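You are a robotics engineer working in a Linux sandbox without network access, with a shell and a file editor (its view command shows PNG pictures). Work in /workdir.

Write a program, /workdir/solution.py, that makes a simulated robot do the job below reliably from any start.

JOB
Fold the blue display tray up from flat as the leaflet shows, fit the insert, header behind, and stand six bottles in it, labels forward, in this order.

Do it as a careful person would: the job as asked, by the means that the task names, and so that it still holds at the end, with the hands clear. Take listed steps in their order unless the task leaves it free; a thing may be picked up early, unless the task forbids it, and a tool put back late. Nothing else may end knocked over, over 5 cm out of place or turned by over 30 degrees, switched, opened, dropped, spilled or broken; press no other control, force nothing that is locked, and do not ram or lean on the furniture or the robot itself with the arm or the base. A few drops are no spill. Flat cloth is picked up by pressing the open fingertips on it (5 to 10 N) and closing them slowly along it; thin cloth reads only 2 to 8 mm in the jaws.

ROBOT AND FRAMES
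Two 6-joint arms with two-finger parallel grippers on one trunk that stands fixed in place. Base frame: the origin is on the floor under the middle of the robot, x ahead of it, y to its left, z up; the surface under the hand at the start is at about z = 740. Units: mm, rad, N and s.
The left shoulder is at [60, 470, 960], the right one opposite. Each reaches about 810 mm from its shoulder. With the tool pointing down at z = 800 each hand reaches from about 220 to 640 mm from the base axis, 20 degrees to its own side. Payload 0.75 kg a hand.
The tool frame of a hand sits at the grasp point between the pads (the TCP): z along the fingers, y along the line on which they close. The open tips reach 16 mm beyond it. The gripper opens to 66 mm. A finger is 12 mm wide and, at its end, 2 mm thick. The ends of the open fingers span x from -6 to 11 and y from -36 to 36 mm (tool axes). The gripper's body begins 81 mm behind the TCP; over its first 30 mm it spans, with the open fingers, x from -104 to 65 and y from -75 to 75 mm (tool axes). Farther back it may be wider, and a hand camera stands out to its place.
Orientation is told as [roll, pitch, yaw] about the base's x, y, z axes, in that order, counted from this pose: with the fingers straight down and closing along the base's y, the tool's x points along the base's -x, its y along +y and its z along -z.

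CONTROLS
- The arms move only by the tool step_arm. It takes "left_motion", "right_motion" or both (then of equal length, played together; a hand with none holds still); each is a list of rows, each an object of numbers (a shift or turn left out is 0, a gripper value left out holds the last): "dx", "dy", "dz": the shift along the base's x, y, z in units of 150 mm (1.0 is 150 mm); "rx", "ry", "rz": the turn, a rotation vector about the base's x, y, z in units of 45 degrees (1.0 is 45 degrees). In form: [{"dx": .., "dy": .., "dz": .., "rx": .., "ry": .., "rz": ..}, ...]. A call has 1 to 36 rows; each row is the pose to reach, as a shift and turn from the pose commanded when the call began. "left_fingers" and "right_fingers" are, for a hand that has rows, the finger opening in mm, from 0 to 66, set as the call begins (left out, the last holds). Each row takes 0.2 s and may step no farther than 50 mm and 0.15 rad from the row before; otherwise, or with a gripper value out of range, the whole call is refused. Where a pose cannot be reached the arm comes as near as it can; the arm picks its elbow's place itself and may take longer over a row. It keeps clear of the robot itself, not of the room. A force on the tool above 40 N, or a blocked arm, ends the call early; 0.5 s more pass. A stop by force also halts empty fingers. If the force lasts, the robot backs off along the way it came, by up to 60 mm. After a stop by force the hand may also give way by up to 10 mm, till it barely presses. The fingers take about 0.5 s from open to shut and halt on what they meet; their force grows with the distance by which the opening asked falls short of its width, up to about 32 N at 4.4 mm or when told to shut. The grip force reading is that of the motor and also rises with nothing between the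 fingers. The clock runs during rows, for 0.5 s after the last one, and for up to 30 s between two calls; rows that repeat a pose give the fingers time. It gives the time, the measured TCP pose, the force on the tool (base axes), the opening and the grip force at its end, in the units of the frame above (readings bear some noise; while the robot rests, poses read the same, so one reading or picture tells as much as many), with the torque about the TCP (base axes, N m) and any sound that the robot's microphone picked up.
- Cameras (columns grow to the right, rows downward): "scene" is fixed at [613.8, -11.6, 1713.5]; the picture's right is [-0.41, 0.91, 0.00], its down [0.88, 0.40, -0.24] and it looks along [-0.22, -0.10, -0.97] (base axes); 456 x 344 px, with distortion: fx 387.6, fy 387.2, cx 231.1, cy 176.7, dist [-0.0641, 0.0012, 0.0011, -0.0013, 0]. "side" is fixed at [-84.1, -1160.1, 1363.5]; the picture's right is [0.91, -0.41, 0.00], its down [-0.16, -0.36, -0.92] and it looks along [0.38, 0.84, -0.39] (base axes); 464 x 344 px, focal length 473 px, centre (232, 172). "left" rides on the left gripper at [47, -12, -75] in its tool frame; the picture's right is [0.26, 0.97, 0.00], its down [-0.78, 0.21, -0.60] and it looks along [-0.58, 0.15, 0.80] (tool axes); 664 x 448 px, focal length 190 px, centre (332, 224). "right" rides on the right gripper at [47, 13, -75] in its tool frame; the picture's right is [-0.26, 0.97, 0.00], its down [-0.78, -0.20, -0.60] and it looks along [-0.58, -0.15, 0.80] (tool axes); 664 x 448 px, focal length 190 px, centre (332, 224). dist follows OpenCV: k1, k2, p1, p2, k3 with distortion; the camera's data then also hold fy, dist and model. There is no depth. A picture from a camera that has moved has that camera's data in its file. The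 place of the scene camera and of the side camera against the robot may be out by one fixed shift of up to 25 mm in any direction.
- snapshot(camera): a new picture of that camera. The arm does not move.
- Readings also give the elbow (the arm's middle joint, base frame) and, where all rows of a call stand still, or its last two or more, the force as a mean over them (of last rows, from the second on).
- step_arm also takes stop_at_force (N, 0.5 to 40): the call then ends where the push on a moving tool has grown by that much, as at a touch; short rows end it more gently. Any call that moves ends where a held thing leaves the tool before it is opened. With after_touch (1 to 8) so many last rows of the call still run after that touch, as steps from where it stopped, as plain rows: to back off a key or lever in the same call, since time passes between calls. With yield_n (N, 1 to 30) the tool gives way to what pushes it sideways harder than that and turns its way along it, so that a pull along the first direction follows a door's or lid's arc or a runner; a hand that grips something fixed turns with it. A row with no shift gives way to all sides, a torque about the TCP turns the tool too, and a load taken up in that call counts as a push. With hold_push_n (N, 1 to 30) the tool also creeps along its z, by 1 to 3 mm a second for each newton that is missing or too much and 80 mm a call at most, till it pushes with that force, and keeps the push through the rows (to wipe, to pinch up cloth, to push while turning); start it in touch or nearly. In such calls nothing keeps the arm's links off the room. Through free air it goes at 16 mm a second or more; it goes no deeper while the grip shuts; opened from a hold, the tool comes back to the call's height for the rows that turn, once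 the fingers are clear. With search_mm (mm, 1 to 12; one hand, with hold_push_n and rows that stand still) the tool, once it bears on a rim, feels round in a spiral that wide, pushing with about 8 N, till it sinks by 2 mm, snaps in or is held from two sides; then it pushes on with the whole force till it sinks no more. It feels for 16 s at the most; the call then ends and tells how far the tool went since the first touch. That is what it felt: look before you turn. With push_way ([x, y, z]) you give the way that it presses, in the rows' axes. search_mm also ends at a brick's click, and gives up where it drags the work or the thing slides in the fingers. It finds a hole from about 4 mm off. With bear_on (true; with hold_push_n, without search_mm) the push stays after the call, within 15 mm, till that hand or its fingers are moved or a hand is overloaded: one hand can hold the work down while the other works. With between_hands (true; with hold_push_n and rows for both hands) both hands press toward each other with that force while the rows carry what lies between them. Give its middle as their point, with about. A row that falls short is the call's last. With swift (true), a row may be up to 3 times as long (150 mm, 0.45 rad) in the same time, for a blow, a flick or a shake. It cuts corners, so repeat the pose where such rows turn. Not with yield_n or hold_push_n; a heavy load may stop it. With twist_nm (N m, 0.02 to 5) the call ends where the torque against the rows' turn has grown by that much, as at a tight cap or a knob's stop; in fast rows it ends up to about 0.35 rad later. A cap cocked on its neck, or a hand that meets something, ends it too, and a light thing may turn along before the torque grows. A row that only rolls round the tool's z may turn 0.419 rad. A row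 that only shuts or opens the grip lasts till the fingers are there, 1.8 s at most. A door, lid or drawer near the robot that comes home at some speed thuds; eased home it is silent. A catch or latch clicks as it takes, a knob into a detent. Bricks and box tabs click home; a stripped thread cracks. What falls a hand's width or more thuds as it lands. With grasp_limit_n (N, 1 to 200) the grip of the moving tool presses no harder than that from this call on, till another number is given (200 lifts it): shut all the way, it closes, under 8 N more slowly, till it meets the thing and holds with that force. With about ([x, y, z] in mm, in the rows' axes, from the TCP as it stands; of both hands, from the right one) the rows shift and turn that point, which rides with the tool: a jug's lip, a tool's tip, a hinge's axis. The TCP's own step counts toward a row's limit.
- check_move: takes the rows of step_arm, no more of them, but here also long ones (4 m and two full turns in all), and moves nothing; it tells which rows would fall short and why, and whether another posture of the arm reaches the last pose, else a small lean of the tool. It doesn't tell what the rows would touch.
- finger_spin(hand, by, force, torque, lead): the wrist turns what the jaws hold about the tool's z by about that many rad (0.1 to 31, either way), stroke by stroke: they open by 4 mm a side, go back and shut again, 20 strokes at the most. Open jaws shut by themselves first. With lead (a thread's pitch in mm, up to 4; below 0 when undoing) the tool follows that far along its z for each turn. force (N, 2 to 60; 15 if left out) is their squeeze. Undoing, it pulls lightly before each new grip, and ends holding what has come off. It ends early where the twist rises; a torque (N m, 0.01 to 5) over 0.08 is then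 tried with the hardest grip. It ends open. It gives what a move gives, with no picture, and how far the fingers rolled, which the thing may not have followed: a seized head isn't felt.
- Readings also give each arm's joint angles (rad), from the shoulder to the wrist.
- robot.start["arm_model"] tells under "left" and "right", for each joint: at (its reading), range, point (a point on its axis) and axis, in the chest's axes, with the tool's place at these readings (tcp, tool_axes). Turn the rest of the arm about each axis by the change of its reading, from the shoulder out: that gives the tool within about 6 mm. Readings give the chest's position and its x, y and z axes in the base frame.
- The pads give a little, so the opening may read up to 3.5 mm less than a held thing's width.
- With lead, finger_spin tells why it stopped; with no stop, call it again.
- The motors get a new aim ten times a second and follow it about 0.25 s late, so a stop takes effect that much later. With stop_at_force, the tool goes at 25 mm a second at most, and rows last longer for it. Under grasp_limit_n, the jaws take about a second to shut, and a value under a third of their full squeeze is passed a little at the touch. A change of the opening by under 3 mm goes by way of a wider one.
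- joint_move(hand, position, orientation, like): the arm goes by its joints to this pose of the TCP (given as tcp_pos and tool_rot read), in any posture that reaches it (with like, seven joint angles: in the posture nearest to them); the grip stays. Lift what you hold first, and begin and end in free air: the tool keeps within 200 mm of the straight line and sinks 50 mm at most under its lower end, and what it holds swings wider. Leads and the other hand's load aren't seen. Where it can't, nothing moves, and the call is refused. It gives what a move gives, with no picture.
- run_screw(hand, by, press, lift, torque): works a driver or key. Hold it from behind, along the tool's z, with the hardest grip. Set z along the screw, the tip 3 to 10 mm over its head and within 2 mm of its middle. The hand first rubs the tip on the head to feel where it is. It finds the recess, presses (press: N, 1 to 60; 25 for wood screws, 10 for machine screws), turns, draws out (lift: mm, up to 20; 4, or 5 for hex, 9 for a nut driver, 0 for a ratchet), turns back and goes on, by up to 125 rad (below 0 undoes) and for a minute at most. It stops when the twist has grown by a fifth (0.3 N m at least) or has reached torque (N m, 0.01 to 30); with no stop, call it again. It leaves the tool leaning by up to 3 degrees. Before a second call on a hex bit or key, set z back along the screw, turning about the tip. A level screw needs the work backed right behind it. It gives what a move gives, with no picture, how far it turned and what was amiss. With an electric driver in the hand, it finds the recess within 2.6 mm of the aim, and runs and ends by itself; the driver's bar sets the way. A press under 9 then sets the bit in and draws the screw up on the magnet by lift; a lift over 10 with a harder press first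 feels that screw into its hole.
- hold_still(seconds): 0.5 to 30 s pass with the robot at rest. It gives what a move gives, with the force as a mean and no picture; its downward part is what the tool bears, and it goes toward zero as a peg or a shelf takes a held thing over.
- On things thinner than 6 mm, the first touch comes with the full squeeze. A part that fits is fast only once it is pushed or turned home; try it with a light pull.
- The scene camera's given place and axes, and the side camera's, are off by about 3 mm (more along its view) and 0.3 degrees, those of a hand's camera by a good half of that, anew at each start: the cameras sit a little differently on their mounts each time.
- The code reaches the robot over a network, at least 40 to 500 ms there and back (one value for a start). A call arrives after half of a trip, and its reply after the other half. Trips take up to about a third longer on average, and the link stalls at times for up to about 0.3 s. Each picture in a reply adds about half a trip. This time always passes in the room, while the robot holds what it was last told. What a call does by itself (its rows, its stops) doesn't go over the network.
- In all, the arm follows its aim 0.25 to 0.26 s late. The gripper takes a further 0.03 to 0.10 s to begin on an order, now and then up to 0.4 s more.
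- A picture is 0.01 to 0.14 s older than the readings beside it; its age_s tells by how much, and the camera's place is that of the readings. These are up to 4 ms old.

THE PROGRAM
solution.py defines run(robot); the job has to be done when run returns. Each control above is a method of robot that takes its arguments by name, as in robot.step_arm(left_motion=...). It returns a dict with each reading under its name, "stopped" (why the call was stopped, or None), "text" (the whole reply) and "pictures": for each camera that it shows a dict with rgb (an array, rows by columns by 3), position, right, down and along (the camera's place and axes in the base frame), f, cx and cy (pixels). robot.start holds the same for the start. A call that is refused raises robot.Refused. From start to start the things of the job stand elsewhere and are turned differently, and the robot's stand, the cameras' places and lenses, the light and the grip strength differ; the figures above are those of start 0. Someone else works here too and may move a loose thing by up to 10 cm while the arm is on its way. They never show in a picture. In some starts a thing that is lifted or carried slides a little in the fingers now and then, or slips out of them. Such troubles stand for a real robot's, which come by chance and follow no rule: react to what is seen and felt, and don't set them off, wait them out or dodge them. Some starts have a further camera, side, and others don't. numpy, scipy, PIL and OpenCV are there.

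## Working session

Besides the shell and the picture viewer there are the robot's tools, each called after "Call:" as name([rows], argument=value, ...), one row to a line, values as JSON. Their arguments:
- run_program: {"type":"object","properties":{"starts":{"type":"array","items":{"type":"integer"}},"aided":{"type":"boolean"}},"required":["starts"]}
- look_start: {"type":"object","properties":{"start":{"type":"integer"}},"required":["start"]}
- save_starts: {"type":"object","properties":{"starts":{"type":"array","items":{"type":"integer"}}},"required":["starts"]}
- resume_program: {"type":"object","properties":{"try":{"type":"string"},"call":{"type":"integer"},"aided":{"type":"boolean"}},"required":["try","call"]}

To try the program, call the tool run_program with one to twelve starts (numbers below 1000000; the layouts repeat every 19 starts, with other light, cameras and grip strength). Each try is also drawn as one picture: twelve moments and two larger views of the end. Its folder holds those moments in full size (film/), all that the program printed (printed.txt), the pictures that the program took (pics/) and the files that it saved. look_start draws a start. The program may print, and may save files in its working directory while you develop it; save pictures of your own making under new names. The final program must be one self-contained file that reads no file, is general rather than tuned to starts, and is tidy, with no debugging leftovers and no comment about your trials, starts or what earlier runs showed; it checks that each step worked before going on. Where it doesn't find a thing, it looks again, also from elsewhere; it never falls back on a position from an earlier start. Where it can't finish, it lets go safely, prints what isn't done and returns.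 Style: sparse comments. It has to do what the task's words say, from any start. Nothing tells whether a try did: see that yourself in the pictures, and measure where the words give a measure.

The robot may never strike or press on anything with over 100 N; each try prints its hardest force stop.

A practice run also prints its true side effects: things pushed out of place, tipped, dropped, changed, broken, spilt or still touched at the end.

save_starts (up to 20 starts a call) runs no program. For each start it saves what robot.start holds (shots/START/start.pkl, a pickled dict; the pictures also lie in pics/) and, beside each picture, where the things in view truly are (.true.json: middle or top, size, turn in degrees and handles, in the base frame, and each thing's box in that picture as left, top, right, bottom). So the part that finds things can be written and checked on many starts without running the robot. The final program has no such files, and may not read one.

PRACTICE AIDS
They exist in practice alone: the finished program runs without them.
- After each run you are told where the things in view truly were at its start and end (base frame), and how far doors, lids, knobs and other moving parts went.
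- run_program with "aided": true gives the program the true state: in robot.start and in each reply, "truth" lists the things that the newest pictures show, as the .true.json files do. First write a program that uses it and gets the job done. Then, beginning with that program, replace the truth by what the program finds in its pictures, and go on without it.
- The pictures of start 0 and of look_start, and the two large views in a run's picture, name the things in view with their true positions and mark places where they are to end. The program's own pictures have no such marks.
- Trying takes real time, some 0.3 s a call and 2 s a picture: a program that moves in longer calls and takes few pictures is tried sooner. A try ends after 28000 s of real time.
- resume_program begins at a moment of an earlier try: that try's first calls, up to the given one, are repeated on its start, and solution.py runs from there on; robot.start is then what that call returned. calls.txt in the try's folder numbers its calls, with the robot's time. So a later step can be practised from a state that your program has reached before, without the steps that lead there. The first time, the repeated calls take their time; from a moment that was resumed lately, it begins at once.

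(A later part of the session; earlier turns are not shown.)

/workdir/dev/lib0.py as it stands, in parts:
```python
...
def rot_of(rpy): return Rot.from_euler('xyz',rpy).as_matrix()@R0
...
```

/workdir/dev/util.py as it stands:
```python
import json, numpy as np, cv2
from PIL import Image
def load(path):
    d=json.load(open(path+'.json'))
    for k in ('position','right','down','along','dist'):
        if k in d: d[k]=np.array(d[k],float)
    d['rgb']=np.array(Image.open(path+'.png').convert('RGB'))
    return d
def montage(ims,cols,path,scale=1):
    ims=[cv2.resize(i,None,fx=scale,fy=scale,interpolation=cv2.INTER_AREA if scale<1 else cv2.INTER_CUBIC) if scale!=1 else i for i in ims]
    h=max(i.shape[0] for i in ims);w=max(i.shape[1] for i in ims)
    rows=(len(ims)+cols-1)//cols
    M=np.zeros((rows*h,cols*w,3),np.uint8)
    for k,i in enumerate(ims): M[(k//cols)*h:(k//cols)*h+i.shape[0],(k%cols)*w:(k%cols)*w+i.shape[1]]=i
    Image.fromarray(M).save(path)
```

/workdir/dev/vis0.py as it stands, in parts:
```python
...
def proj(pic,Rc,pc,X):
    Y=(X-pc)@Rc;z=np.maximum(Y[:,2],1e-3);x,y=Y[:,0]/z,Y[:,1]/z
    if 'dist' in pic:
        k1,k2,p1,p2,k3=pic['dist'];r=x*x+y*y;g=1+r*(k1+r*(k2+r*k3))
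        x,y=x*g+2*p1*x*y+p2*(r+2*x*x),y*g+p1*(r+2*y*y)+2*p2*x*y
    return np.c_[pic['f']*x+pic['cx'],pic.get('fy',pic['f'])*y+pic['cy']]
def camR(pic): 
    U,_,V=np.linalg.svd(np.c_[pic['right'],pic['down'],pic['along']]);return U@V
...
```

View /workdir/pics/a.png

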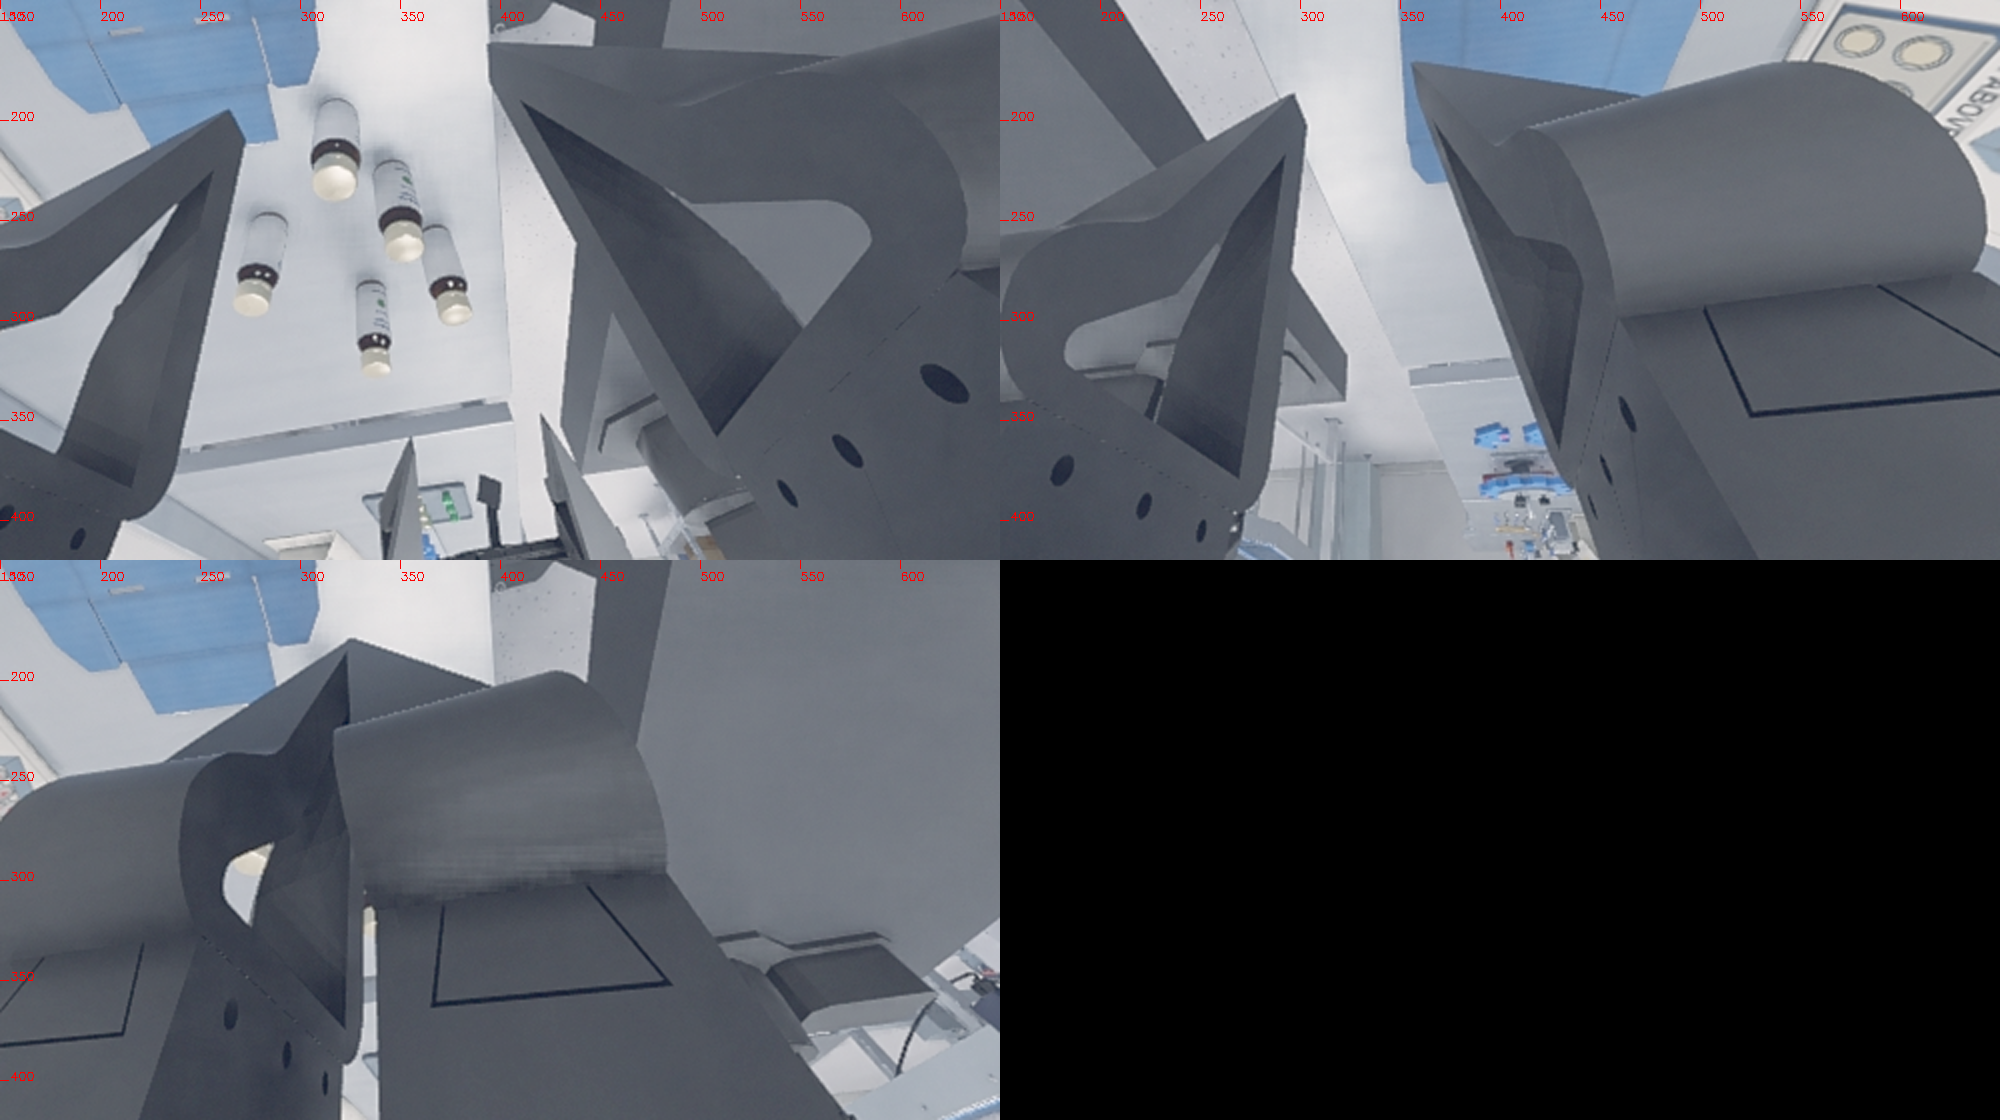

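```bash
cd /workdir; cat > dev/an9.py <<'E'
import sys; sys.path.insert(0,'/workdir/dev')
from lib0 import *; from kin import *; from util import *; from vis0 import camR
np.set_printoptions(precision=3)
for side in ('right','left'):
  A=[];B=[]
  for s in range(19):
    st=pickle.load(open(f'shots/{s}/start.pkl','rb'));p=st['pictures'][side];Rr=rot_of(st[side+'_tool_rot'])
    A.append(Rr.T@(p['position']-st[side+'_tcp_pos']));B.append(Rr.T@camR(p))
  print(side,np.mean(A,0),np.std(A,0));Rm=Rot.from_matrix(B).mean();print(Rm.as_matrix().T.round(4).tolist(),np.degrees((Rot.from_matrix(B)*Rm.inv()).as_rotvec().std(0)))
  if side=='right': pc,Rc=np.mean(A,0),Rm.as_matrix()
def tri(obs,sg):
    M=[];b=[]
    for (u,v),w in obs:
        d=Rc@[(u-332)/190,(v-224)/190,1];d/=np.linalg.norm(d);Pj=np.eye(3)-np.outer(d,d)
        M.append(Pj);b.append(Pj@(pc-[0,sg*w/2,0]))
    x,res=np.linalg.lstsq(np.vstack(M),np.concatenate(b),rcond=None)[:2];return x.round(1),np.sqrt(res).round(2)
print(tri([((394.5,161.5),65.9),((356,171),30),((326,179.5),0)],1))
print(tri([((265,195),65.9),((297,187),30),((325,179.5),0)],-1))
print(tri([((272.5,212),65.9),((303,203),30)],-1))
print('hole tip',tri([((256.5,225),65.9),((292.5,217),30)],-1))
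print('hole low',tri([((216.5,383.5),65.9),((270,379),30),((322,374),0)],-1))
print('knee',tri([((491,193),65.9),((397,213),30)],1))
print('root',tri([((630,274),65.9),((459,298),30),((327,314),0)],1))
print('root outer',tri([((637,275),30),((483,297),0)],1))
print('corner',tri([((215,399),65.9),((268,395),30),((323,391),0)],-1))
E
python3 dev/an9.py
```

```text
right [ 47.294  12.542 -77.182] [0.612 0.636 0.273]
[[-0.256, 0.9667, -0.0002], [-0.7755, -0.2055, -0.5969], [-0.5771, -0.1526, 0.8023]] [0.068 0.052 0.066]
left [ 47.072 -12.478 -74.386] [0.457 0.457 0.146]
[[0.256, 0.9667, -0.0002], [-0.7755, 0.2053, -0.597], [-0.5771, 0.153, 0.8022]] [0.06  0.06  0.064]
(array([11.6, -0. , 10.3]), array([0.33]))
(array([10.5, -0.8, 12.3]), array([0.18]))
(array([ 1.3, -0.4, 10.1]), array([0.67]))
hole tip (array([ 4.8, -2.2, -6.3]), array([0.04]))
hole low (array([-13.6,  -6.5, -60.1]), array([0.34]))
knee (array([ 22.7,   5.1, -44. ]), array([0.03]))
root (array([ 24. ,   6. , -64.4]), array([0.87]))
root outer (array([ 23.3,  24.5, -64.4]), array([0.08]))
corner (array([-15.5,  -6.8, -63.2]), array([0.71]))
```

```bash
cd /workdir; cat > dev/an10.py <<'E'
import sys; sys.path.insert(0,'/workdir/dev')
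from lib0 import *; from kin import *; from util import *; from vis0 import camR
ims=[]
for side in ('right','left'):
  for s in range(0,19,2):
    st=pickle.load(open(f'shots/{s}/start.pkl','rb'));p=st['pictures'][side];Rr=rot_of(st[side+'_tool_rot'])
    im=p['rgb'] if side=='right' else p['rgb'][:,::-1]
    a=np.hstack([im[188:218,250:280],im[156:186,386:416]]);a=cv2.resize(a,None,fx=6,fy=6,interpolation=cv2.INTER_NEAREST)
    for x,y in((265-250,195-188),(30+394.5-386,161.5-156),(272.5-250,212-188)): cv2.circle(a,(int(x*6),int(y*6)),2,(255,0,0),-1)
    cv2.putText(a,str((Rr.T@(p['position']-st[side+'_tcp_pos'])).round(1)),(0,175),0,.5,(255,255,0))
    ims.append(a)
montage(ims,5,'pics/a.png')
E
python3 dev/an10.py
```

```text
(no output)
```

View /workdir/pics/a.png

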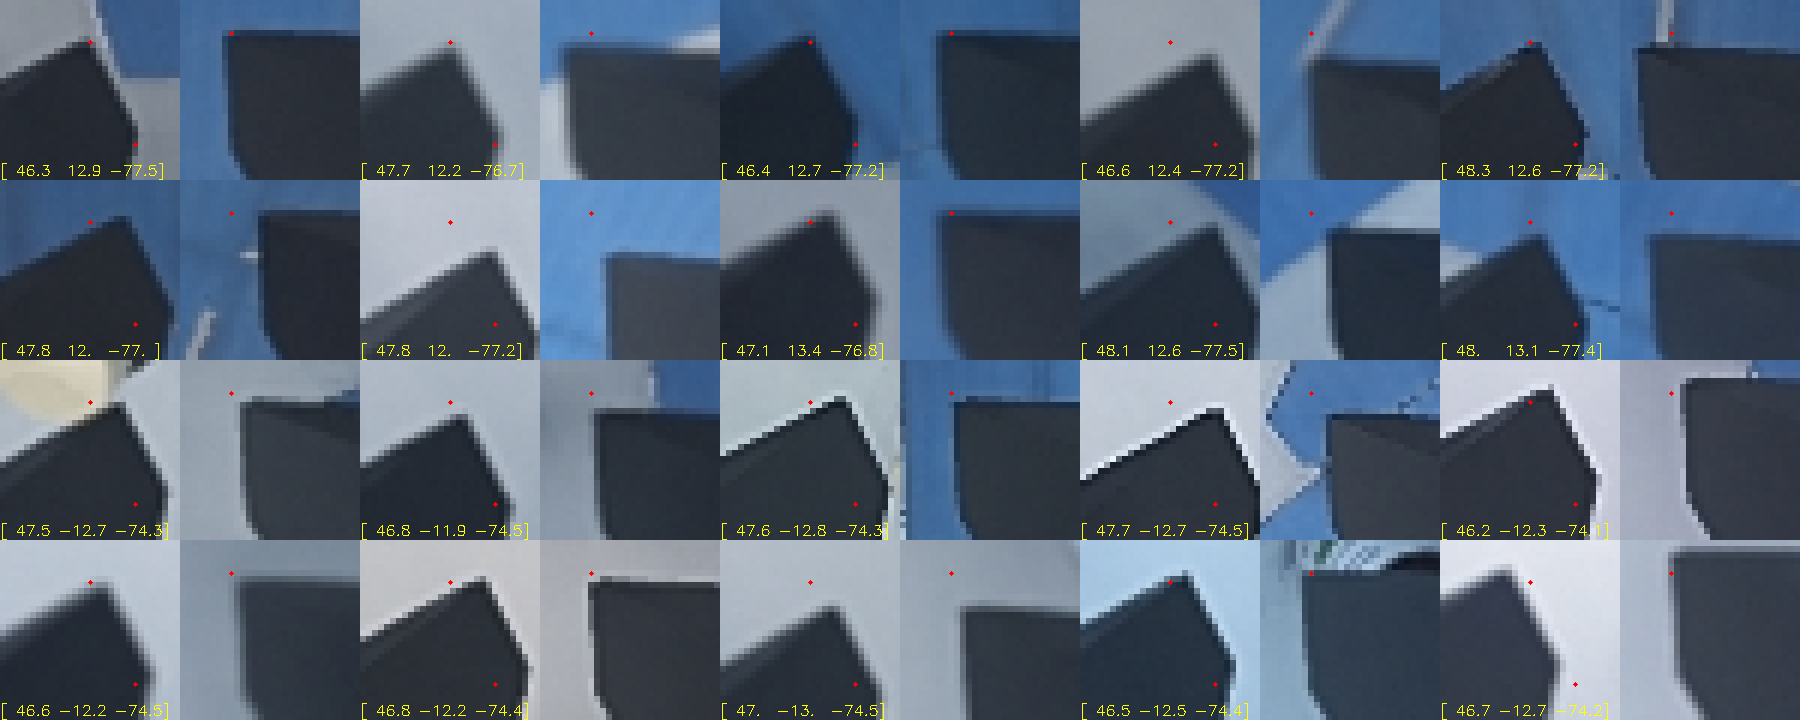

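```bash
cd /workdir; cat > dev/an11.py <<'E'
import sys; sys.path.insert(0,'/workdir/dev')
from lib0 import *; from kin import *; from util import *; from vis0 import *
from scipy.optimize import least_squares
np.set_printoptions(precision=2)
RC={'right':np.array([[-0.256,0.9667,0],[-0.7755,-0.2055,-0.597],[-0.5771,-0.1528,0.8023]]).T}
RC['left']=np.array([[0.256,0.9667,0],[-0.7755,0.2055,-0.597],[-0.5771,0.1528,0.8023]]).T
PC={'right':np.array([47.2,12.5,-75]),'left':np.array([47.2,-12.5,-75])}
items=[]
for s in range(19):
    st=pickle.load(open(f'shots/{s}/start.pkl','rb'))
    for side in RC: items.append((side,len(items),st['pictures'][side],st[side+'_width']))
for n,k,r,t in pickle.load(open('runs/004_start0/log.pkl','rb')):
    if n=='step_arm': last=r
    if n=='snapshot' and k['camera']=='right' and last['right_width']<40: items.append(('right',0,r['pictures']['right'],last['right_width']))
g=np.array([11,0,13.5,1.3,.4,12.5,-15.5,6.8,-61,22.7,16,-42.]);M=np.zeros((38,6))
F=np.r_[np.linspace(.25,.75,4),np.linspace(.05,.75,20),np.linspace(.04,.6,14)];K=np.r_[[0]*4,[1]*20,[2]*14].astype(int)
def pts(g,w,df=0):
    G=g.reshape(4,3);a=G[[0,1,0]][K];b=G[[1,2,3]][K];X=a+(b-a)*(F+df)[:,None]+[0,w/2,0]
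    return np.vstack([X,X*[1,-1,1]])
def pj(it,m,X): return proj(it[2],Rot.from_rotvec(m[3:]).as_matrix()@RC[it[0]],PC[it[0]]+m[:3],X)-.5
for rg in (9,4,2,2):
    obs=[]
    for it in items:
        X=pts(g,it[3]);u=pj(it,M[it[1]],X);t=pj(it,M[it[1]],pts(g,it[3],.01))-u;n=np.c_[t[:,1],-t[:,0]];n/=np.linalg.norm(n,axis=1)[:,None]
        n*=np.r_[np.where(K==2,1,-1),np.where(K==2,-1,1)][:,None]
        v=cv2.GaussianBlur(it[2]['rgb'][...,2].astype(np.float32),(0,0),.6);s=np.arange(-rg-3,rg+3.1,.25);G=u[:,None]+n[:,None]*s[None,:,None]
        r=map_coordinates(v,[G[...,1],G[...,0]],order=1);gr=(r[:,14:-10]-r[:,10:-14])*(r[:,:-24]<75)*(r[:,24:]>90)
        k=gr.argmax(1);m=gr.max(1)>10
        if it[3]<5: m&=np.r_[K,K]==2
        obs.append((m,u+n*s[k+12,None],n))
    def res(x):
        Mx=x[12:].reshape(-1,6)
        return np.concatenate([((pj(it,Mx[it[1]],pts(x[:12],it[3]))-o[1])*o[2]).sum(1)[o[0]] for it,o in zip(items,obs)]+[(Mx/([1.2]*3+[.003]*3)).ravel()*.3,(x[[8,11]]-[-61,-42])])
    r=least_squares(res,np.r_[g,M.ravel()],loss='soft_l1',f_scale=.4,max_nfev=8,x_scale='jac');g=r.x[:12];M=r.x[12:].reshape(-1,6)
    print(g,np.median(abs(r.fun)),np.mean([o[0].sum() for o in obs]))
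for i in(0,1): print(M[i::2,:3].mean(0),M[i::2,:3].std(0),np.degrees(M[i::2,3:].mean(0)),np.degrees(M[i::2,3:].std(0)))
print(M[:2])
E
time python3 dev/an11.py
```

```text
[ 10.92  -0.08  13.5   -0.22  -0.04  16.07 -19.94   5.06 -58.24  22.95  17.5  -41.03] 0.42925033197091783 57.6
[ 10.91  -0.09  13.5   -0.27  -0.05  16.22 -20.09   5.02 -56.3   22.96  17.61 -40.96] 0.5059656789587139 66.175
[ 10.88  -0.16  13.46  -0.28  -0.06  16.31 -20.36   4.96 -53.27  23.    18.02 -40.77] 0.3671926699235119 63.225
[ 10.76  -0.37  13.82   0.15  -0.12  15.46 -20.72   5.02 -49.2   22.86  19.23 -40.84] 0.20404668415885682 64.9
[ 0.75  0.02 -0.92] [1.16 0.48 1.27] [-1.05  0.15  0.35] [4.13 0.24 0.25]
[ 0.41  0.16 -1.22] [1.13 0.49 4.32] [-0.09  0.02 -0.33] [0.22 0.34 0.29]
[[-0.87 -0.18  1.15 -0.01 -0.    0.  ]
 [ 0.43  0.51 -0.8  -0.    0.   -0.01]]
real	0m9.114s
user	0m12.665s
sys	0m0.268s
```

```bash
cd /workdir; sed -i 's/(x\[\[8,11\]\]-\[-61,-42\])\])/(x[[8,11]]-[-55,-42])*5,(x[[1,4]])*50,[(x[2]-x[5])*50],Mx[:,:3].mean(0)*30])/; s/max_nfev=8/max_nfev=15/; s/for rg in (9,4,2,2)/for rg in (9,6,3,2,2)/; s/loss=.soft_l1.,f_scale=.4,//' dev/an11.py; python3 - <<'E'
s=open('/workdir/dev/an11.py').read()
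s=s.replace("np.concatenate([((pj(it,Mx[it[1]],pts(x[:12],it[3]))-o[1])*o[2]).sum(1)[o[0]] for","np.concatenate([rob(((pj(it,Mx[it[1]],pts(x[:12],it[3]))-o[1])*o[2]).sum(1)[o[0]]) for")
s=s.replace("for rg in (9,6","rob=lambda r:np.sign(r)*np.sqrt(2*.16*(np.sqrt(1+r*r/.16)-1)+1e-12)\nfor rg in (9,6")
open('/workdir/dev/an11.py','w').write(s)
E
time python3 dev/an11.py
```

```text
[  9.32   0.    15.83  -1.14  -0.    15.83 -24.03   5.89 -55.    21.57  22.19 -42.  ] 0.18449757117000382 57.6
[  9.2    0.    16.15  -1.04  -0.    16.15 -25.21   6.27 -55.    21.02  24.91 -42.  ] 0.1670220915995374 69.2
[  9.2    0.    16.12  -1.05  -0.    16.12 -25.2    6.28 -55.    21.01  24.97 -42.  ] 0.19938048601053512 69.025
[  9.18   0.    16.15  -1.04  -0.    16.15 -25.25   6.31 -55.    21.01  24.99 -42.  ] 0.2188158593838153 69.075
[  9.19   0.    16.16  -1.06  -0.    16.16 -25.24   6.31 -55.    21.    25.   -42.  ] 0.21966945422260512 69.025
[ 0.2  -0.26  0.08] [1.52 1.24 2.41] [-0.08 -0.    0.17] [0.11 0.09 0.17]
[-0.2   0.28 -0.08] [1.7  0.91 1.99] [ 0.02  0.01 -0.2 ] [0.1  0.09 0.12]
[[-2.12  0.06  2.3  -0.01 -0.    0.  ]
 [-0.22  1.08  0.13  0.   -0.   -0.  ]]
real	0m29.907s
user	0m41.242s
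sys	0m0.156s
```

```bash
cd /workdir; mkdir -p src; cat > src/a_base.py <<'E'
import numpy as np
import cv2
from scipy.ndimage import map_coordinates
from scipy.optimize import least_squares
from scipy.spatial.transform import Rotation

TABLE = 740.0
CARD = 1.6
UP = np.array([0.0, 0.0, 1.0])
DOWN = np.diag([-1.0, 1.0, -1.0])
rad = np.radians


class Failed(Exception):
    """A step did not work."""


def rx(a):
    c, s = np.cos(a), np.sin(a)
    return np.array([[1, 0, 0], [0, c, -s], [0, s, c]])


def ry(a):
    c, s = np.cos(a), np.sin(a)
    return np.array([[c, 0, s], [0, 1, 0], [-s, 0, c]])


def rz(a):
    c, s = np.cos(a), np.sin(a)
    return np.array([[c, -s, 0], [s, c, 0], [0, 0, 1]])


def expm(v):
    return cv2.Rodrigues(np.array(v, float))[0]


def logm(R):
    return Rotation.from_matrix(R).as_rotvec()


def vec(*v):
    return np.array(v, float)


def unit(v):
    return np.asarray(v, float) / np.linalg.norm(v)


def wrap(a):
    return (a + np.pi) % (2 * np.pi) - np.pi


def jacobian(f, x, steps):
    f0 = f(x)
    return f0, np.array([(f(x + d) - f0) / h for d, h in zip(np.diag(steps), steps)]).T


# ---------------------------------------------------------------- kinematics

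SHOULDER = {"left": vec(60, 470, 960), "right": vec(60, -470, 960)}
UPPER, FORE, HAND = vec(60, 0, 300), 300.0, 199.8
Q_LOW = vec(-3.0, -1.75, 0.33, -2.95, -1.75, -2.95)
Q_HIGH = vec(3.0, 1.19, 3.0, 2.95, 2.12, 2.95)
TIP = vec(4.0, 0.0, 16.0)


def chain(side, q):
    """Elbow, wrist and tool rotation."""
    base = rz(q[0])
    elbow = SHOULDER[side] + base @ ry(q[1]) @ UPPER
    fore = base @ ry(q[1] + q[2])
    return elbow, elbow + fore[:, 2] * FORE, fore @ rz(q[3]) @ ry(q[4]) @ rz(q[5])


def forward(side, q):
    _, wrist, R = chain(side, q)
    return wrist + R[:, 2] * HAND, R


def inverse(side, p, R, near=None):
    w = p - R[:, 2] * HAND - SHOULDER[side]
    upper, bend = np.linalg.norm(UPPER), np.arctan2(UPPER[0], UPPER[2])
    e = np.arccos(np.clip((w @ w - upper ** 2 - FORE ** 2) / (2 * upper * FORE), -1, 1))
    q0 = np.arctan2(w[1], w[0])
    q1 = np.arctan2(np.hypot(w[0], w[1]), w[2]) - np.arctan2(FORE * np.sin(e), upper + FORE * np.cos(e)) - bend
    M = (rz(q0) @ ry(q1 + e + bend)).T @ R
    q = vec(q0, q1, e + bend, np.arctan2(M[1, 2], M[0, 2]), np.arccos(np.clip(M[2, 2], -1, 1)),
            np.arctan2(M[2, 1], -M[2, 0]))
    if near is not None:
        other = vec(*q[:3], wrap(q[3] + np.pi), -q[4], wrap(q[5] + np.pi))
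        if np.abs(other - near)[3:5].sum() < np.abs(q - near)[3:5].sum():
            return other
    return q


def in_range(q, margin=0.0):
    return bool(np.all(q > Q_LOW + margin) and np.all(q < Q_HIGH - margin))


def gravity(side, q):
    """Rough torques of the arm's own weight on shoulder, elbow, roll and pitch joints (N m)."""
    elbow, wrist, R = chain(side, q)
    across, fore = rz(q[0])[:, 1], (wrist - elbow) / FORE
    pitch = (rz(q[0]) @ ry(q[1] + q[2]) @ rz(q[3]))[:, 1]
    hand = wrist + R[:, 2] * 90
    arms = [0.4 * (elbow - SHOULDER[side]) + 0.9 * ((elbow + wrist) / 2 + hand - 2 * SHOULDER[side]),
            0.9 * ((wrist - elbow) / 2 + hand - elbow), 0.9 * (hand - wrist), 0.9 * (hand - wrist)]
    return vec(*[0.00981 * (a[0] * ax[1] - a[1] * ax[0]) for a, ax in zip(arms, (across, across, fore, pitch))])


# joint zeros, sag under the arm's weight, tool offset, base offset
CAL_SD = np.r_[[0.015] * 3, [0.05] * 3, [0.003, 0.004, 0.015, 0.015], [1.5] * 3, [0.02] * 3, [2.5] * 3, [0.004] * 3]


def actual(side, q, cal):
    """Where the tool really is when the joints read q."""
    q = q + cal[:6]
    q[1:5] += cal[6:10] * gravity(side, q)
    p, R = forward(side, q)
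    tilt = expm(cal[19:22])
    return SHOULDER[side] + tilt @ (p + R @ cal[10:13] - SHOULDER[side]) + cal[16:19], tilt @ R @ expm(cal[13:16])
E
cat > src/b_cam.py <<'E'


# ---------------------------------------------------------------- cameras

def nominal_mount(side):
    s = 1 if side == "right" else -1
    u, _, v = np.linalg.svd(np.array([[-0.256 * s, 0.9667, 0], [-0.7755, -0.2055 * s, -0.597],
                                      [-0.5771, -0.1528 * s, 0.8023]]).T)
    return vec(47.2, 12.5 * s, -75), u @ v


class View:
    """A picture with its camera's pose."""

    def __init__(self, pic, p=None, R=None):
        self.rgb = np.asarray(pic["rgb"])
        self.f, self.c = vec(pic["f"], pic.get("fy", pic["f"])), vec(pic["cx"] - 0.5, pic["cy"] - 0.5)
        self.dist = pic.get("dist")
        self.p = np.array(pic["position"], float) if p is None else p
        self.R = np.column_stack([pic["right"], pic["down"], pic["along"]]) if R is None else R
        self.soft = cv2.GaussianBlur(self.rgb.astype(np.float32), (0, 0), 0.6)
        self.h, self.w = self.rgb.shape[:2]
        self.free = np.ones((self.h, self.w), np.float32)

    def project(self, X, p=None, R=None):
        Y = (X - (self.p if p is None else p)) @ (self.R if R is None else R)
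        u = Y[..., :2] / np.maximum(Y[..., 2:], 1e-3)
        if self.dist is not None:
            r = np.minimum((u * u).sum(-1, keepdims=True), 2.0)
            u = u * (1 + r * (self.dist[0] + r * self.dist[1]))
        return u * self.f + self.c

    def rays(self, u):
        v = d = (np.asarray(u, float) - self.c) / self.f
        if self.dist is not None:
            for _ in range(4):
                r = (v * v).sum(-1, keepdims=True)
                v = d / (1 + r * (self.dist[0] + r * self.dist[1]))
        return np.concatenate([v, np.ones_like(v[..., :1])], -1) @ self.R.T

    def on_plane(self, u, z):
        d = self.rays(u)
        return self.p + d * (z - self.p[2]) / np.minimum(d[..., 2:], -1e-6)

    def sample(self, image, u, order=1):
        u = np.clip(u, -10, 5000)
        if image.ndim == 3:
            return np.stack([self.sample(image[..., k], u, order) for k in range(image.shape[2])], -1)
        return map_coordinates(image, [u[..., 1], u[..., 0]], order=order, cval=0)

    def blueness(self):
        return (self.soft[..., 2] - self.soft[..., 0]) / (self.soft[..., 2] + self.soft[..., 0] + 20)


def peak(score, strength):
    """Sub-sample place of each row's best score."""
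    k = np.clip(score.argmax(1), 1, score.shape[1] - 2)
    i = np.arange(len(k))
    a, b, c = strength[i, k - 1], strength[i, k], strength[i, k + 1]
    return k + np.clip(0.5 * (a - c) / np.minimum(a - 2 * b + c, -1e-3), -1, 1)


def robust_fit(residual, x, steps, prior_sd, scale, sd=1.0, rounds=4):
    """Gauss-Newton with Cauchy weights and a prior at zero; gives x, residuals, information."""
    for _ in range(rounds):
        r, J = jacobian(residual, x, steps)
        w = 1 / (1 + (r / scale) ** 2) / sd ** 2
        info = J.T @ (J * w[:, None])
        x = x - np.linalg.solve(info + np.diag(prior_sd ** -2.0), J.T @ (w * r) + x / prior_sd ** 2)
    return x, residual(x), info


def fit_mount(pic, side, width):
    """The camera's place on its hand, from the outline of the fingers in its picture."""
    p0, R0 = nominal_mount(side)
    view = View(pic, p0, R0)
    corners = np.array([[9.2, 0, 16.15], [-1.05, 0, 16.15], [-25.2, 6.3, -55], [21, 25, -42]])
    kind = np.repeat([0, 1, 2], [4, 20, 14])
    part = np.r_[np.linspace(0.25, 0.75, 4), np.linspace(0.05, 0.75, 20), np.linspace(0.04, 0.6, 14)]
    a, b = corners[[0, 1, 0]][kind], corners[[1, 2, 3]][kind]
    X, T = a + (b - a) * part[:, None] + [0, width / 2, 0], (b - a) * 0.01
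    X, T = np.vstack([X, X * [1, -1, 1]]), np.vstack([T, T * [1, -1, 1]])
    outward = np.r_[np.where(kind == 2, 1, -1), np.where(kind == 2, -1, 1)]
    x = np.zeros(6)

    def seen(x, X):
        return view.project(X, p0 + x[:3], expm(x[3:]) @ R0)

    for reach in (12, 7, 3, 2):
        u = seen(x, X)
        t = seen(x, X + T) - u
        n = np.c_[t[:, 1], -t[:, 0]] * (outward / np.linalg.norm(t, axis=1))[:, None]
        s = np.arange(-reach - 3, reach + 3.1, 0.25)
        v = view.sample(view.soft[..., 2], u[:, None] + n[:, None] * s[:, None])
        rise = v[:, 14:-10] - v[:, 10:-14]
        score = rise * (v[:, :-24] < 0.62 * v[:, 24:])
        ok = score.max(1) > 8
        goal = u + n * (0.25 * peak(score, rise) - reach)[:, None]
        x, _, _ = robust_fit(lambda x: ((seen(x, X) - goal) * n).sum(1)[ok], x, [0.01] * 3 + [1e-5] * 3,
                             vec(2, 2, 2.5, 0.003, 0.003, 0.003), reach / 4, 0.6)
    return p0 + x[:3], expm(x[3:]) @ R0


def finger_mask(view, mount, width):
    """1 where the hand's own fingers do not cover the picture."""
    free = np.ones((view.h, view.w), np.uint8)
    tip = [[9.2, 0, 16.2], [-1.1, 0, 16.2]]
    bars = (tip + [[-25.5, 6.3, -55], [-25.5, 27, -55], [-17, 6, -55], [0, 0, 0]],
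            tip + [[21, 25, -42], [22, 4, -42], [15, 4, -45], [0, 0, 0]],
            [[x, y, z] for y in (4.5, 26) for x, z in ((21, -41), (26.5, -46), (28, -53), (25, -64), (14, -48), (14, -64))],
            [[x, y, z] for y in (5, 26) for x, z in ((-26, -54), (25, -59), (25, -80), (-5, -80), (-26, -66))])
    for bar in bars:
        for s in (1, -1):
            u = view.project((np.array(bar) + [0, width / 2, 0]) * [1, s, 1], *mount)
            cv2.fillConvexPoly(free, cv2.convexHull(np.clip(u, -3000, 3000).astype(np.int32)), 0)
    return cv2.erode(free, np.ones((5, 5), np.uint8)).astype(np.float32)
E
cat > src/c_hand.py <<'E'


# ---------------------------------------------------------------- hands

PLAY = vec(6, 13, 9.5, 3, 5, 3) * 1e-3


class Hand:
    """One arm. Poses are true poses; friction and sag in the joints are made up for."""

    def __init__(self, robot, side):
        self.robot, self.side = robot, side
        self.sign = 1 if side == "right" else -1
        self.cal = np.zeros(len(CAL_SD))
        self.q = None
        self.read(robot.start)
        self.command, self.goal = self.q.copy(), self.q.copy()
        self.bias, self.way = vec(0, 0, 0.012, 0, 0, 0), np.zeros(6)
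        self.mount = fit_mount(robot.start["pictures"][side], side, self.width)

    def read(self, reply):
        side = self.side
        joints = np.array(reply[side + "_joint angles"])[[0, 1, 3, 4, 5, 6]] * [self.sign, 1, 1] * 1 if False else \
            np.array(reply[side + "_joint angles"])[[0, 1, 3, 4, 5, 6]] * ([self.sign, 1, 1, self.sign, 1, self.sign])
        R = Rotation.from_euler("xyz", reply[side + "_tool_rot"]).as_matrix() @ DOWN
        self.q = inverse(side, np.array(reply[side + "_tcp_pos"]), R, joints)
        self.width, self.grip = reply[side + "_width"], reply[side + "_finger_force"]
        self.force = np.array(reply[side + "_ft_force"])

    def pose(self):
        return actual(self.side, self.q, self.cal)

    def aim(self):
        return actual(self.side, self.goal, self.cal)

    def point(self, offset=TIP):
        p, R = self.pose()
        return p + R @ offset

    def joints(self, p, R, near=None):
        """The joint readings at which the tool is truly at this pose."""
        q = inverse(self.side, p, R, near)
        for _ in range(4):
            (pr, Rr), (pa, Ra) = forward(self.side, q), actual(self.side, q, self.cal)
            q = inverse(self.side, pr + p - pa, R @ Ra.T @ Rr, q)
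        return q

    def reaches(self, p, R, margin=0.05):
        return in_range(self.joints(p, R), margin)

    def plan(self, poses, step=30.0, turn=0.12):
        """Joint goals along straight lines through the poses."""
        (p0, R0), q, goals = self.aim(), self.goal, []
        for p, R in poses:
            spin = logm(R @ R0.T)
            n = int(max(1, np.ceil(np.linalg.norm(p - p0) / step), np.ceil(np.linalg.norm(spin) / turn)))
            for k in range(1, n + 1):
                q = self.joints(p0 + (p - p0) * k / n, expm(spin * k / n) @ R0, q)
                goals.append(q)
            p0, R0 = p, R
        return goals

    def rows(self, goals, lead=1.0):
        """Rows for step_arm; each joint is led by its friction's dead band."""
        p0, R0 = forward(self.side, self.command)
        rows = []
        for q in goals:
            self.way = np.clip(self.way + (q - self.goal) / 0.001, -1, 1)
            self.goal, self.command = q, np.clip(q + self.way * PLAY * lead - self.bias, Q_LOW, Q_HIGH)
            p, R = forward(self.side, self.command)
            values = [*(p - p0) / 150, *logm(R @ R0.T) / (np.pi / 4)]
            rows.append(dict(zip(("dx", "dy", "dz", "rx", "ry", "rz"), map(float, values))))
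        return rows
E
cat > dev/t1.py <<'E'
import sys,pickle; sys.path.insert(0,'/workdir/dev')
from util import *
exec(open('/workdir/src/a_base.py').read()+open('/workdir/src/b_cam.py').read())
np.set_printoptions(precision=2,suppress=True)
ims=[]
for s in (0,3,6,12):
    st=pickle.load(open(f'shots/{s}/start.pkl','rb'))
    for side in ('right','left'):
        m=fit_mount(st['pictures'][side],side,st[side+'_width']);print(m[0]-nominal_mount(side)[0])
        if s==0: m0=m if side=='right' else m0
        if s<4: v=View(st['pictures'][side]);f=finger_mask(v,m,66);im=v.rgb.copy();im[f<.5,0]+=80;ims.append(im)
for n,k,r,t in pickle.load(open('runs/004_start0/log.pkl','rb')):
    if n=='step_arm': last=r
    if n=='snapshot' and k['camera']=='right' and last['right_width']<40:
        v=View(r['pictures']['right']);f=finger_mask(v,m0,last['right_width']);im=v.rgb.copy();im[f<.5,0]+=80;ims.append(im)
montage(ims,3,'pics/a.png',.6)
E
python3 dev/t1.py
```

```text
[-2.11  0.37  2.3 ]
[-0.22  1.24  0.07]
[ 2.46  1.36 -1.2 ]
[ 1.97  0.77 -1.64]
[ 1.85 -0.52 -1.76]
[ 1.43  1.77 -1.64]
[ 2.29 -1.13  0.51]
[ 0.18  0.79 -1.76]
```

View /workdir/pics/a.png

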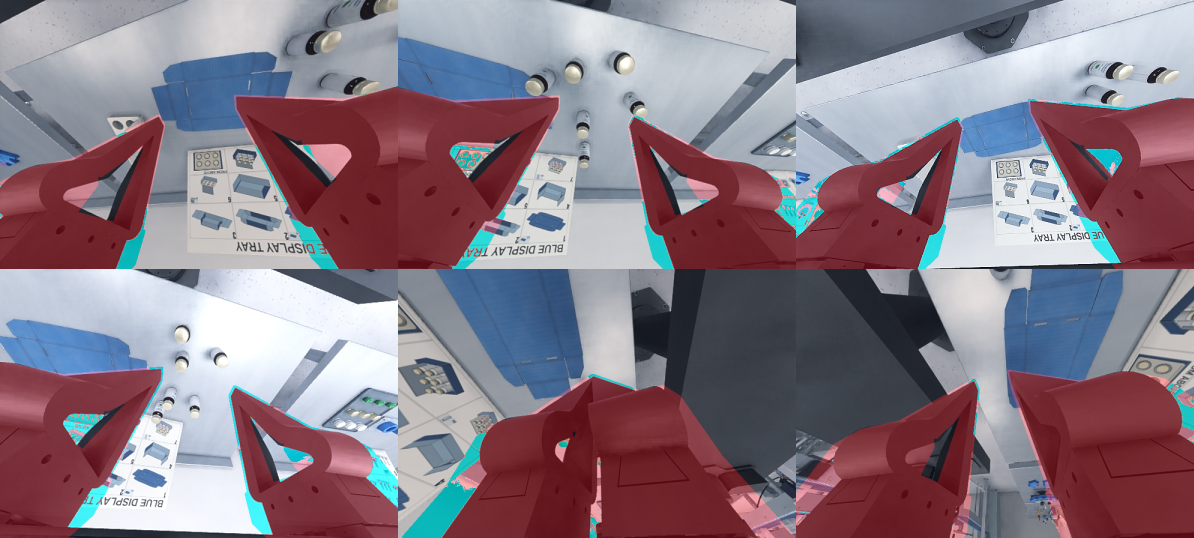

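```bash
cd /workdir; python3 - <<'E'
s=open('src/c_hand.py').read()
a=s.index('        joints = np.array(reply');b=s.index('        R = Rotation.from_euler')
s=s[:a]+'        joints = np.array(reply[side + "_joint angles"])[[0, 1, 3, 4, 5, 6]] * [self.sign, 1, 1, self.sign, 1, self.sign]\n'+s[b:]
s+='''
    def learn(self):
        """At rest in free air, what is left of the goal is sag."""
        self.bias += self.q - self.goal

    def look(self):
        pic = self.robot.snapshot(camera=self.side)["pictures"][self.side]
        view = View(pic, *self.camera(self.q, self.cal))
        view.hand, view.q, view.free = self, self.q.copy(), finger_mask(view_of(pic), self.mount, self.width)
        return view

    def camera(self, q, cal):
        p, R = actual(self.side, q, cal)
        return p + R @ self.mount[0], R @ self.mount[1]
'''.replace('view_of(pic)','view')
open('src/c_hand.py','w').write(s)
E
cat > src/d_tray.py <<'E'


# ---------------------------------------------------------------- the flat blank

BLANK_EDGES = [((0, 106), (88, 106)), ((90, 104.4), (118.3, 102.55)), ((118.3, 102.55), (143.5, 88.5)),
               ((143.5, 88.5), (143.5, 65.2)), ((141, 56.7), (189.1, 53.6)), ((189.1, 53.6), (189.1, 43)),
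               ((189.1, 20), (189.1, 0))]


def blank_outline(step=4.0):
    points, normals = [], []
    for a, b in np.array(BLANK_EDGES, float):
        t = unit(b - a)
        for s in np.arange(2, np.linalg.norm(b - a) - 1.5, step):
            for flip in ((1, 1), (1, -1), (-1, 1), (-1, -1)):
                points.append([*(a + t * s) * flip, CARD])
                normals.append([*vec(-t[1], t[0]) * flip, 0])
    return np.array(points), np.array(normals)


def blue_edges(view, X, N, T, reach, p=None, R=None):
    """Where blue card ends near the points X, searching along N: pixels, their normals, which were found."""
    u = view.project(X, p, R)
    t = view.project(X + T * 0.5, p, R) - u
    n = np.c_[t[:, 1], -t[:, 0]] / (np.linalg.norm(t, axis=1)[:, None] + 1e-9)
    n *= np.sign(((view.project(X + N * 0.5, p, R) - u) * n).sum(1))[:, None]
    line = u[:, None] + n[:, None] * np.arange(-reach - 3, reach + 3.1, 0.5)[:, None]
    blue, red, free = (view.sample(i, line) for i in (view.blueness(), view.soft[..., 0], view.free))
    rise = red[:, 7:-5] - red[:, 5:-7]
    score = rise * ((blue[:, :-12] > 0.2) & (blue[:, 12:] < blue[:, :-12] - 0.12) & (red[:, 12:] > 60)
                    & (free[:, :-12] > 0.9) & (free[:, 12:] > 0.9))
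    return u + n * (0.5 * peak(score, rise) - reach)[:, None], n, score.max(1) > 6


def sight_blank(view, pose, reaches=(30, 20, 12, 8, 5, 4, 3, 3)):
    """The camera's pose in the frame of the flat blank, with its information matrix and the share of edge found."""
    X, N = blank_outline()
    T, spin = np.cross(N, UP), rz(pose[2])
    p, R = spin.T @ (view.p - [*pose[:2], TABLE]), spin.T @ view.R
    x = np.zeros(6)
    for reach in reaches:
        pc, Rc = p + x[:3], expm(x[3:]) @ R
        P = X - np.outer(((pc - X) * N).sum(1) > 0, [0, 0, 0.9])
        goal, n, ok = blue_edges(view, P, N, T, reach, pc, Rc)
        ok &= (P - pc) @ Rc[:, 2] > 20
        if ok.sum() < 30:
            return None
        x, r, info = robust_fit(lambda x: ((view.project(P[ok], p + x[:3], expm(x[3:]) @ R) - goal[ok]) * n[ok]).sum(1),
                                x, [0.01] * 3 + [1e-5] * 3, vec(25, 25, 25, 0.12, 0.12, 0.12), reach / 5, 1.0)
    shown = (view.sample(view.free, view.project(X, pc, Rc)) > 0.9) & ((X - pc) @ Rc[:, 2] > 20)
    return p + x[:3], expm(x[3:]) @ R, info, (abs(r) < 1).sum() / max(shown.sum(), 1)


def calibrate(hands, sightings, poses):
    """Fits both arms' errors and the blank's poses to all sightings (view, index of the pose, result)."""
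    n = len(CAL_SD)
    floor = np.diag(np.r_[[0.3] * 3, [0.0012] * 3] ** 2)
    weights = [np.linalg.cholesky(np.linalg.inv(np.linalg.inv(s[2] + np.eye(6) * 1e-4) + floor)).T for _, _, s in sightings]

    def residual(x):
        out = [x[:2 * n] / np.tile(CAL_SD, 2), (x[2 * n:] - np.ravel(poses)) / 100]
        for (view, k, (ps, Rs, _, _)), W in zip(sightings, weights):
            i = hands.index(view.hand)
            p, R = view.hand.camera(view.q, x[i * n:i * n + n])
            pose = x[2 * n + 3 * k:]
            spin = rz(pose[2])
            out.append(W @ np.r_[spin.T @ (p - [*pose[:2], TABLE]) - ps, logm(spin.T @ R @ Rs.T)])
        return np.concatenate(out)

    x = np.r_[hands[0].cal, hands[1].cal, np.ravel(poses)]
    for _ in range(3):
        r, J = jacobian(residual, x, np.full(len(x), 1e-5))
        x = x - np.linalg.lstsq(J, r, rcond=None)[0]
    hands[0].cal, hands[1].cal = x[:n], x[n:2 * n]
    return list(x[2 * n:].reshape(-1, 3)), residual(x)[2 * n + 3 * len(poses):].reshape(-1, 6)
E
cat > src/e_rig.py <<'E'


def tool(yaw=0.0, lean=0.0, toward=0.0):
    """Fingers down and closing along yaw + 90 degrees, then leaned so that they point toward that heading."""
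    return expm(lean * vec(np.sin(toward), -np.cos(toward), 0)) @ rz(yaw) @ DOWN


class Rig:
    def __init__(self, robot):
        self.robot = robot
        self.left, self.right = self.hands = [Hand(robot, "left"), Hand(robot, "right")]
        self.reply = robot.start

    def play(self, goals, fingers=None, rest=1, lead=1.0, **options):
        """Runs lists of joint goals, given by hand, together."""
        count = max(len(g) for g in goals.values()) + rest
        for first in range(0, count, 36):
            args = dict(options)
            for hand, g in goals.items():
                g = g + [g[-1] if g else hand.goal] * (count - len(g))
                args[hand.side + "_motion"] = hand.rows(g[first:first + 36], lead)
                if fingers and hand in fingers:
                    args[hand.side + "_fingers"] = float(fingers[hand])
            self.reply = self.robot.step_arm(**args)
            for hand in self.hands:
                hand.read(self.reply)
        return self.reply

    def move(self, hand, *poses, fingers=None, step=30.0, turn=0.1, rest=1, learn=False, **options):
        self.play({hand: hand.plan(poses, step, turn)}, None if fingers is None else {hand: fingers}, rest, **options)
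        if learn:
            hand.learn()

    def place(self, hand, p, R, tolerance=1.0, **options):
        """Goes to a pose in free air and corrects till it is there."""
        self.move(hand, (p, R), learn=True, **options)
        for _ in range(4):
            if np.linalg.norm(hand.point() - p - R @ TIP) < tolerance:
                break
            self.move(hand, (p, R), learn=True, rest=0)
E
cat > dev/devlib.py <<'E'
import pickle,glob,sys,os,contextlib,traceback,time
exec(''.join(open(f).read() for f in sorted(glob.glob('/workdir/src/*.py'))))
np.set_printoptions(suppress=True,precision=1,linewidth=170)
class Rec:
    def __init__(s,robot):
        s.robot=robot;s.start=robot.start;s.Refused=robot.Refused;s.log=[('start',{},robot.start,None)];s.tag=None;s.last=robot.start
    def __getattr__(s,name):
        f=getattr(s.robot,name)
        def g(**kw):
            r=f(**kw); s.log.append((name,kw,r,s.tag));s.last=r
            if name!='snapshot':
                ex=[l for l in r['text'].split('\n') if l and not l.startswith(('left_','right_','time','chest','left joints','right joints'))]
                if ex or r['stopped']: print('   !!',len(s.log)-1,r['stopped'],ex)
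            return r
        return g
    def save(s): pickle.dump(s.log,open('log.pkl','wb'))
def truth(r,name): return [t for t in r['truth'] if t['name']==name]
def angles(r):
    return ' '.join('%s=%.0f'%(''.join(w[0] for w in t['name'].split()[3:]),t['now']) for t in r['truth'] if 'now' in t)
def tray_truth(r):
    t=truth(r,'blue display tray')[0];yaw=t['yaw']-180 if t['yaw']>0 else t['yaw']
    return vec(*t['centre'][:2],rad(yaw))
def dev_run(robot,main):
    robot=Rec(robot)
    try:
        with contextlib.redirect_stdout(open('out.txt','w',buffering=1)):
            try: main(robot)
            except Exception: print(traceback.format_exc())
    finally: robot.save()
def dev_cal(rig,key):
    f=f'/workdir/dev/cal{key}.pkl';L,R=rig.hands
    if os.path.exists(f):
        L.cal,R.cal,pose=pickle.load(open(f,'rb'));return pose
    pose=tray_truth(rig.robot.start);c=vec(*pose[:2],TABLE);S=[]
    for h,views in ((R,[((-30,-20,150),0,0,0),((-10,-40,110),.9,.5,.8),((0,-50,110),-.5,.5,.3),((-20,-60,90),1.6,.6,1.6),((10,0,120),.2,.4,2.4)]),
                    (L,[((-50,170,200),-.8,.5,-1.),((-40,120,160),-.3,.8,-1.2),((-30,60,130),-1.4,.8,-.9),((-20,30,110),-.9,.9,-1.),((-60,150,190),-2,.5,-1.4)])):
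        home=h.pose()
        for d,yaw,lean,tw in views:
            if not h.reaches(c+d,tool(yaw,lean,tw)): print('unreach',d);continue
            rig.move(h,(c+d,tool(yaw,lean,tw)),rest=2,learn=True);v=h.look();s=sight_blank(v,pose)
            if s is None or s[3]<.6: print('bad view',s and s[3]);continue
            S.append((v,0,s));(pose,),res=calibrate(rig.hands,S,[pose]);print(h.side,round(s[3],2),pose,np.degrees(pose[2]),np.abs(res).max(1),(h.bias*1000).round())
        rig.move(h,(vec(330,-330*h.sign,1000),DOWN))
    pickle.dump((L.cal,R.cal,pose),open(f,'wb'));return pose
E
cat > solution.py <<'E'
exec(open('/workdir/dev/devlib.py').read())
def run(robot): dev_run(robot,main)
def main(robot):
    rig=Rig(robot);L,R=rig.hands
    pose=dev_cal(rig,3)
    rig.move(L,(vec(330,330,1000),DOWN))
    P=vec(340,-200,TABLE)
    rig.move(R,(P+[0,0,120],DOWN),fingers=0)
    for yaw,lean,tw in ((0.5,0,0),(0.5,.5,.5),(.5,1.0,.5),(.5,.4,.5+np.pi),(-.5,.5,-.5+np.pi/2),(-.5,.9,-.5+np.pi/2),(2.0,.5,2-np.pi/2),(2.0,.9,2-np.pi/2)):
        Rr=tool(yaw,lean,tw)
        rig.move(R,(P+[0,0,40]-Rr@TIP,Rr),learn=True)
        rig.place(R,P+[0,0,10]-Rr@TIP,Rr);print('tool z in',Rr.T@[0,0,-1]*100,'placed',R.point()-P,(R.bias*1000).round())
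        for z in (5,2,-1,-4,-8,-14):
            rig.move(R,(P+[0,0,z]-Rr@TIP,Rr));print('  ',z,R.point()-P,R.force,((R.q-R.goal)*1000).round())
        rig.move(R,(P+[0,0,40]-Rr@TIP,Rr),learn=True)
E
```

```text
(no output)
```

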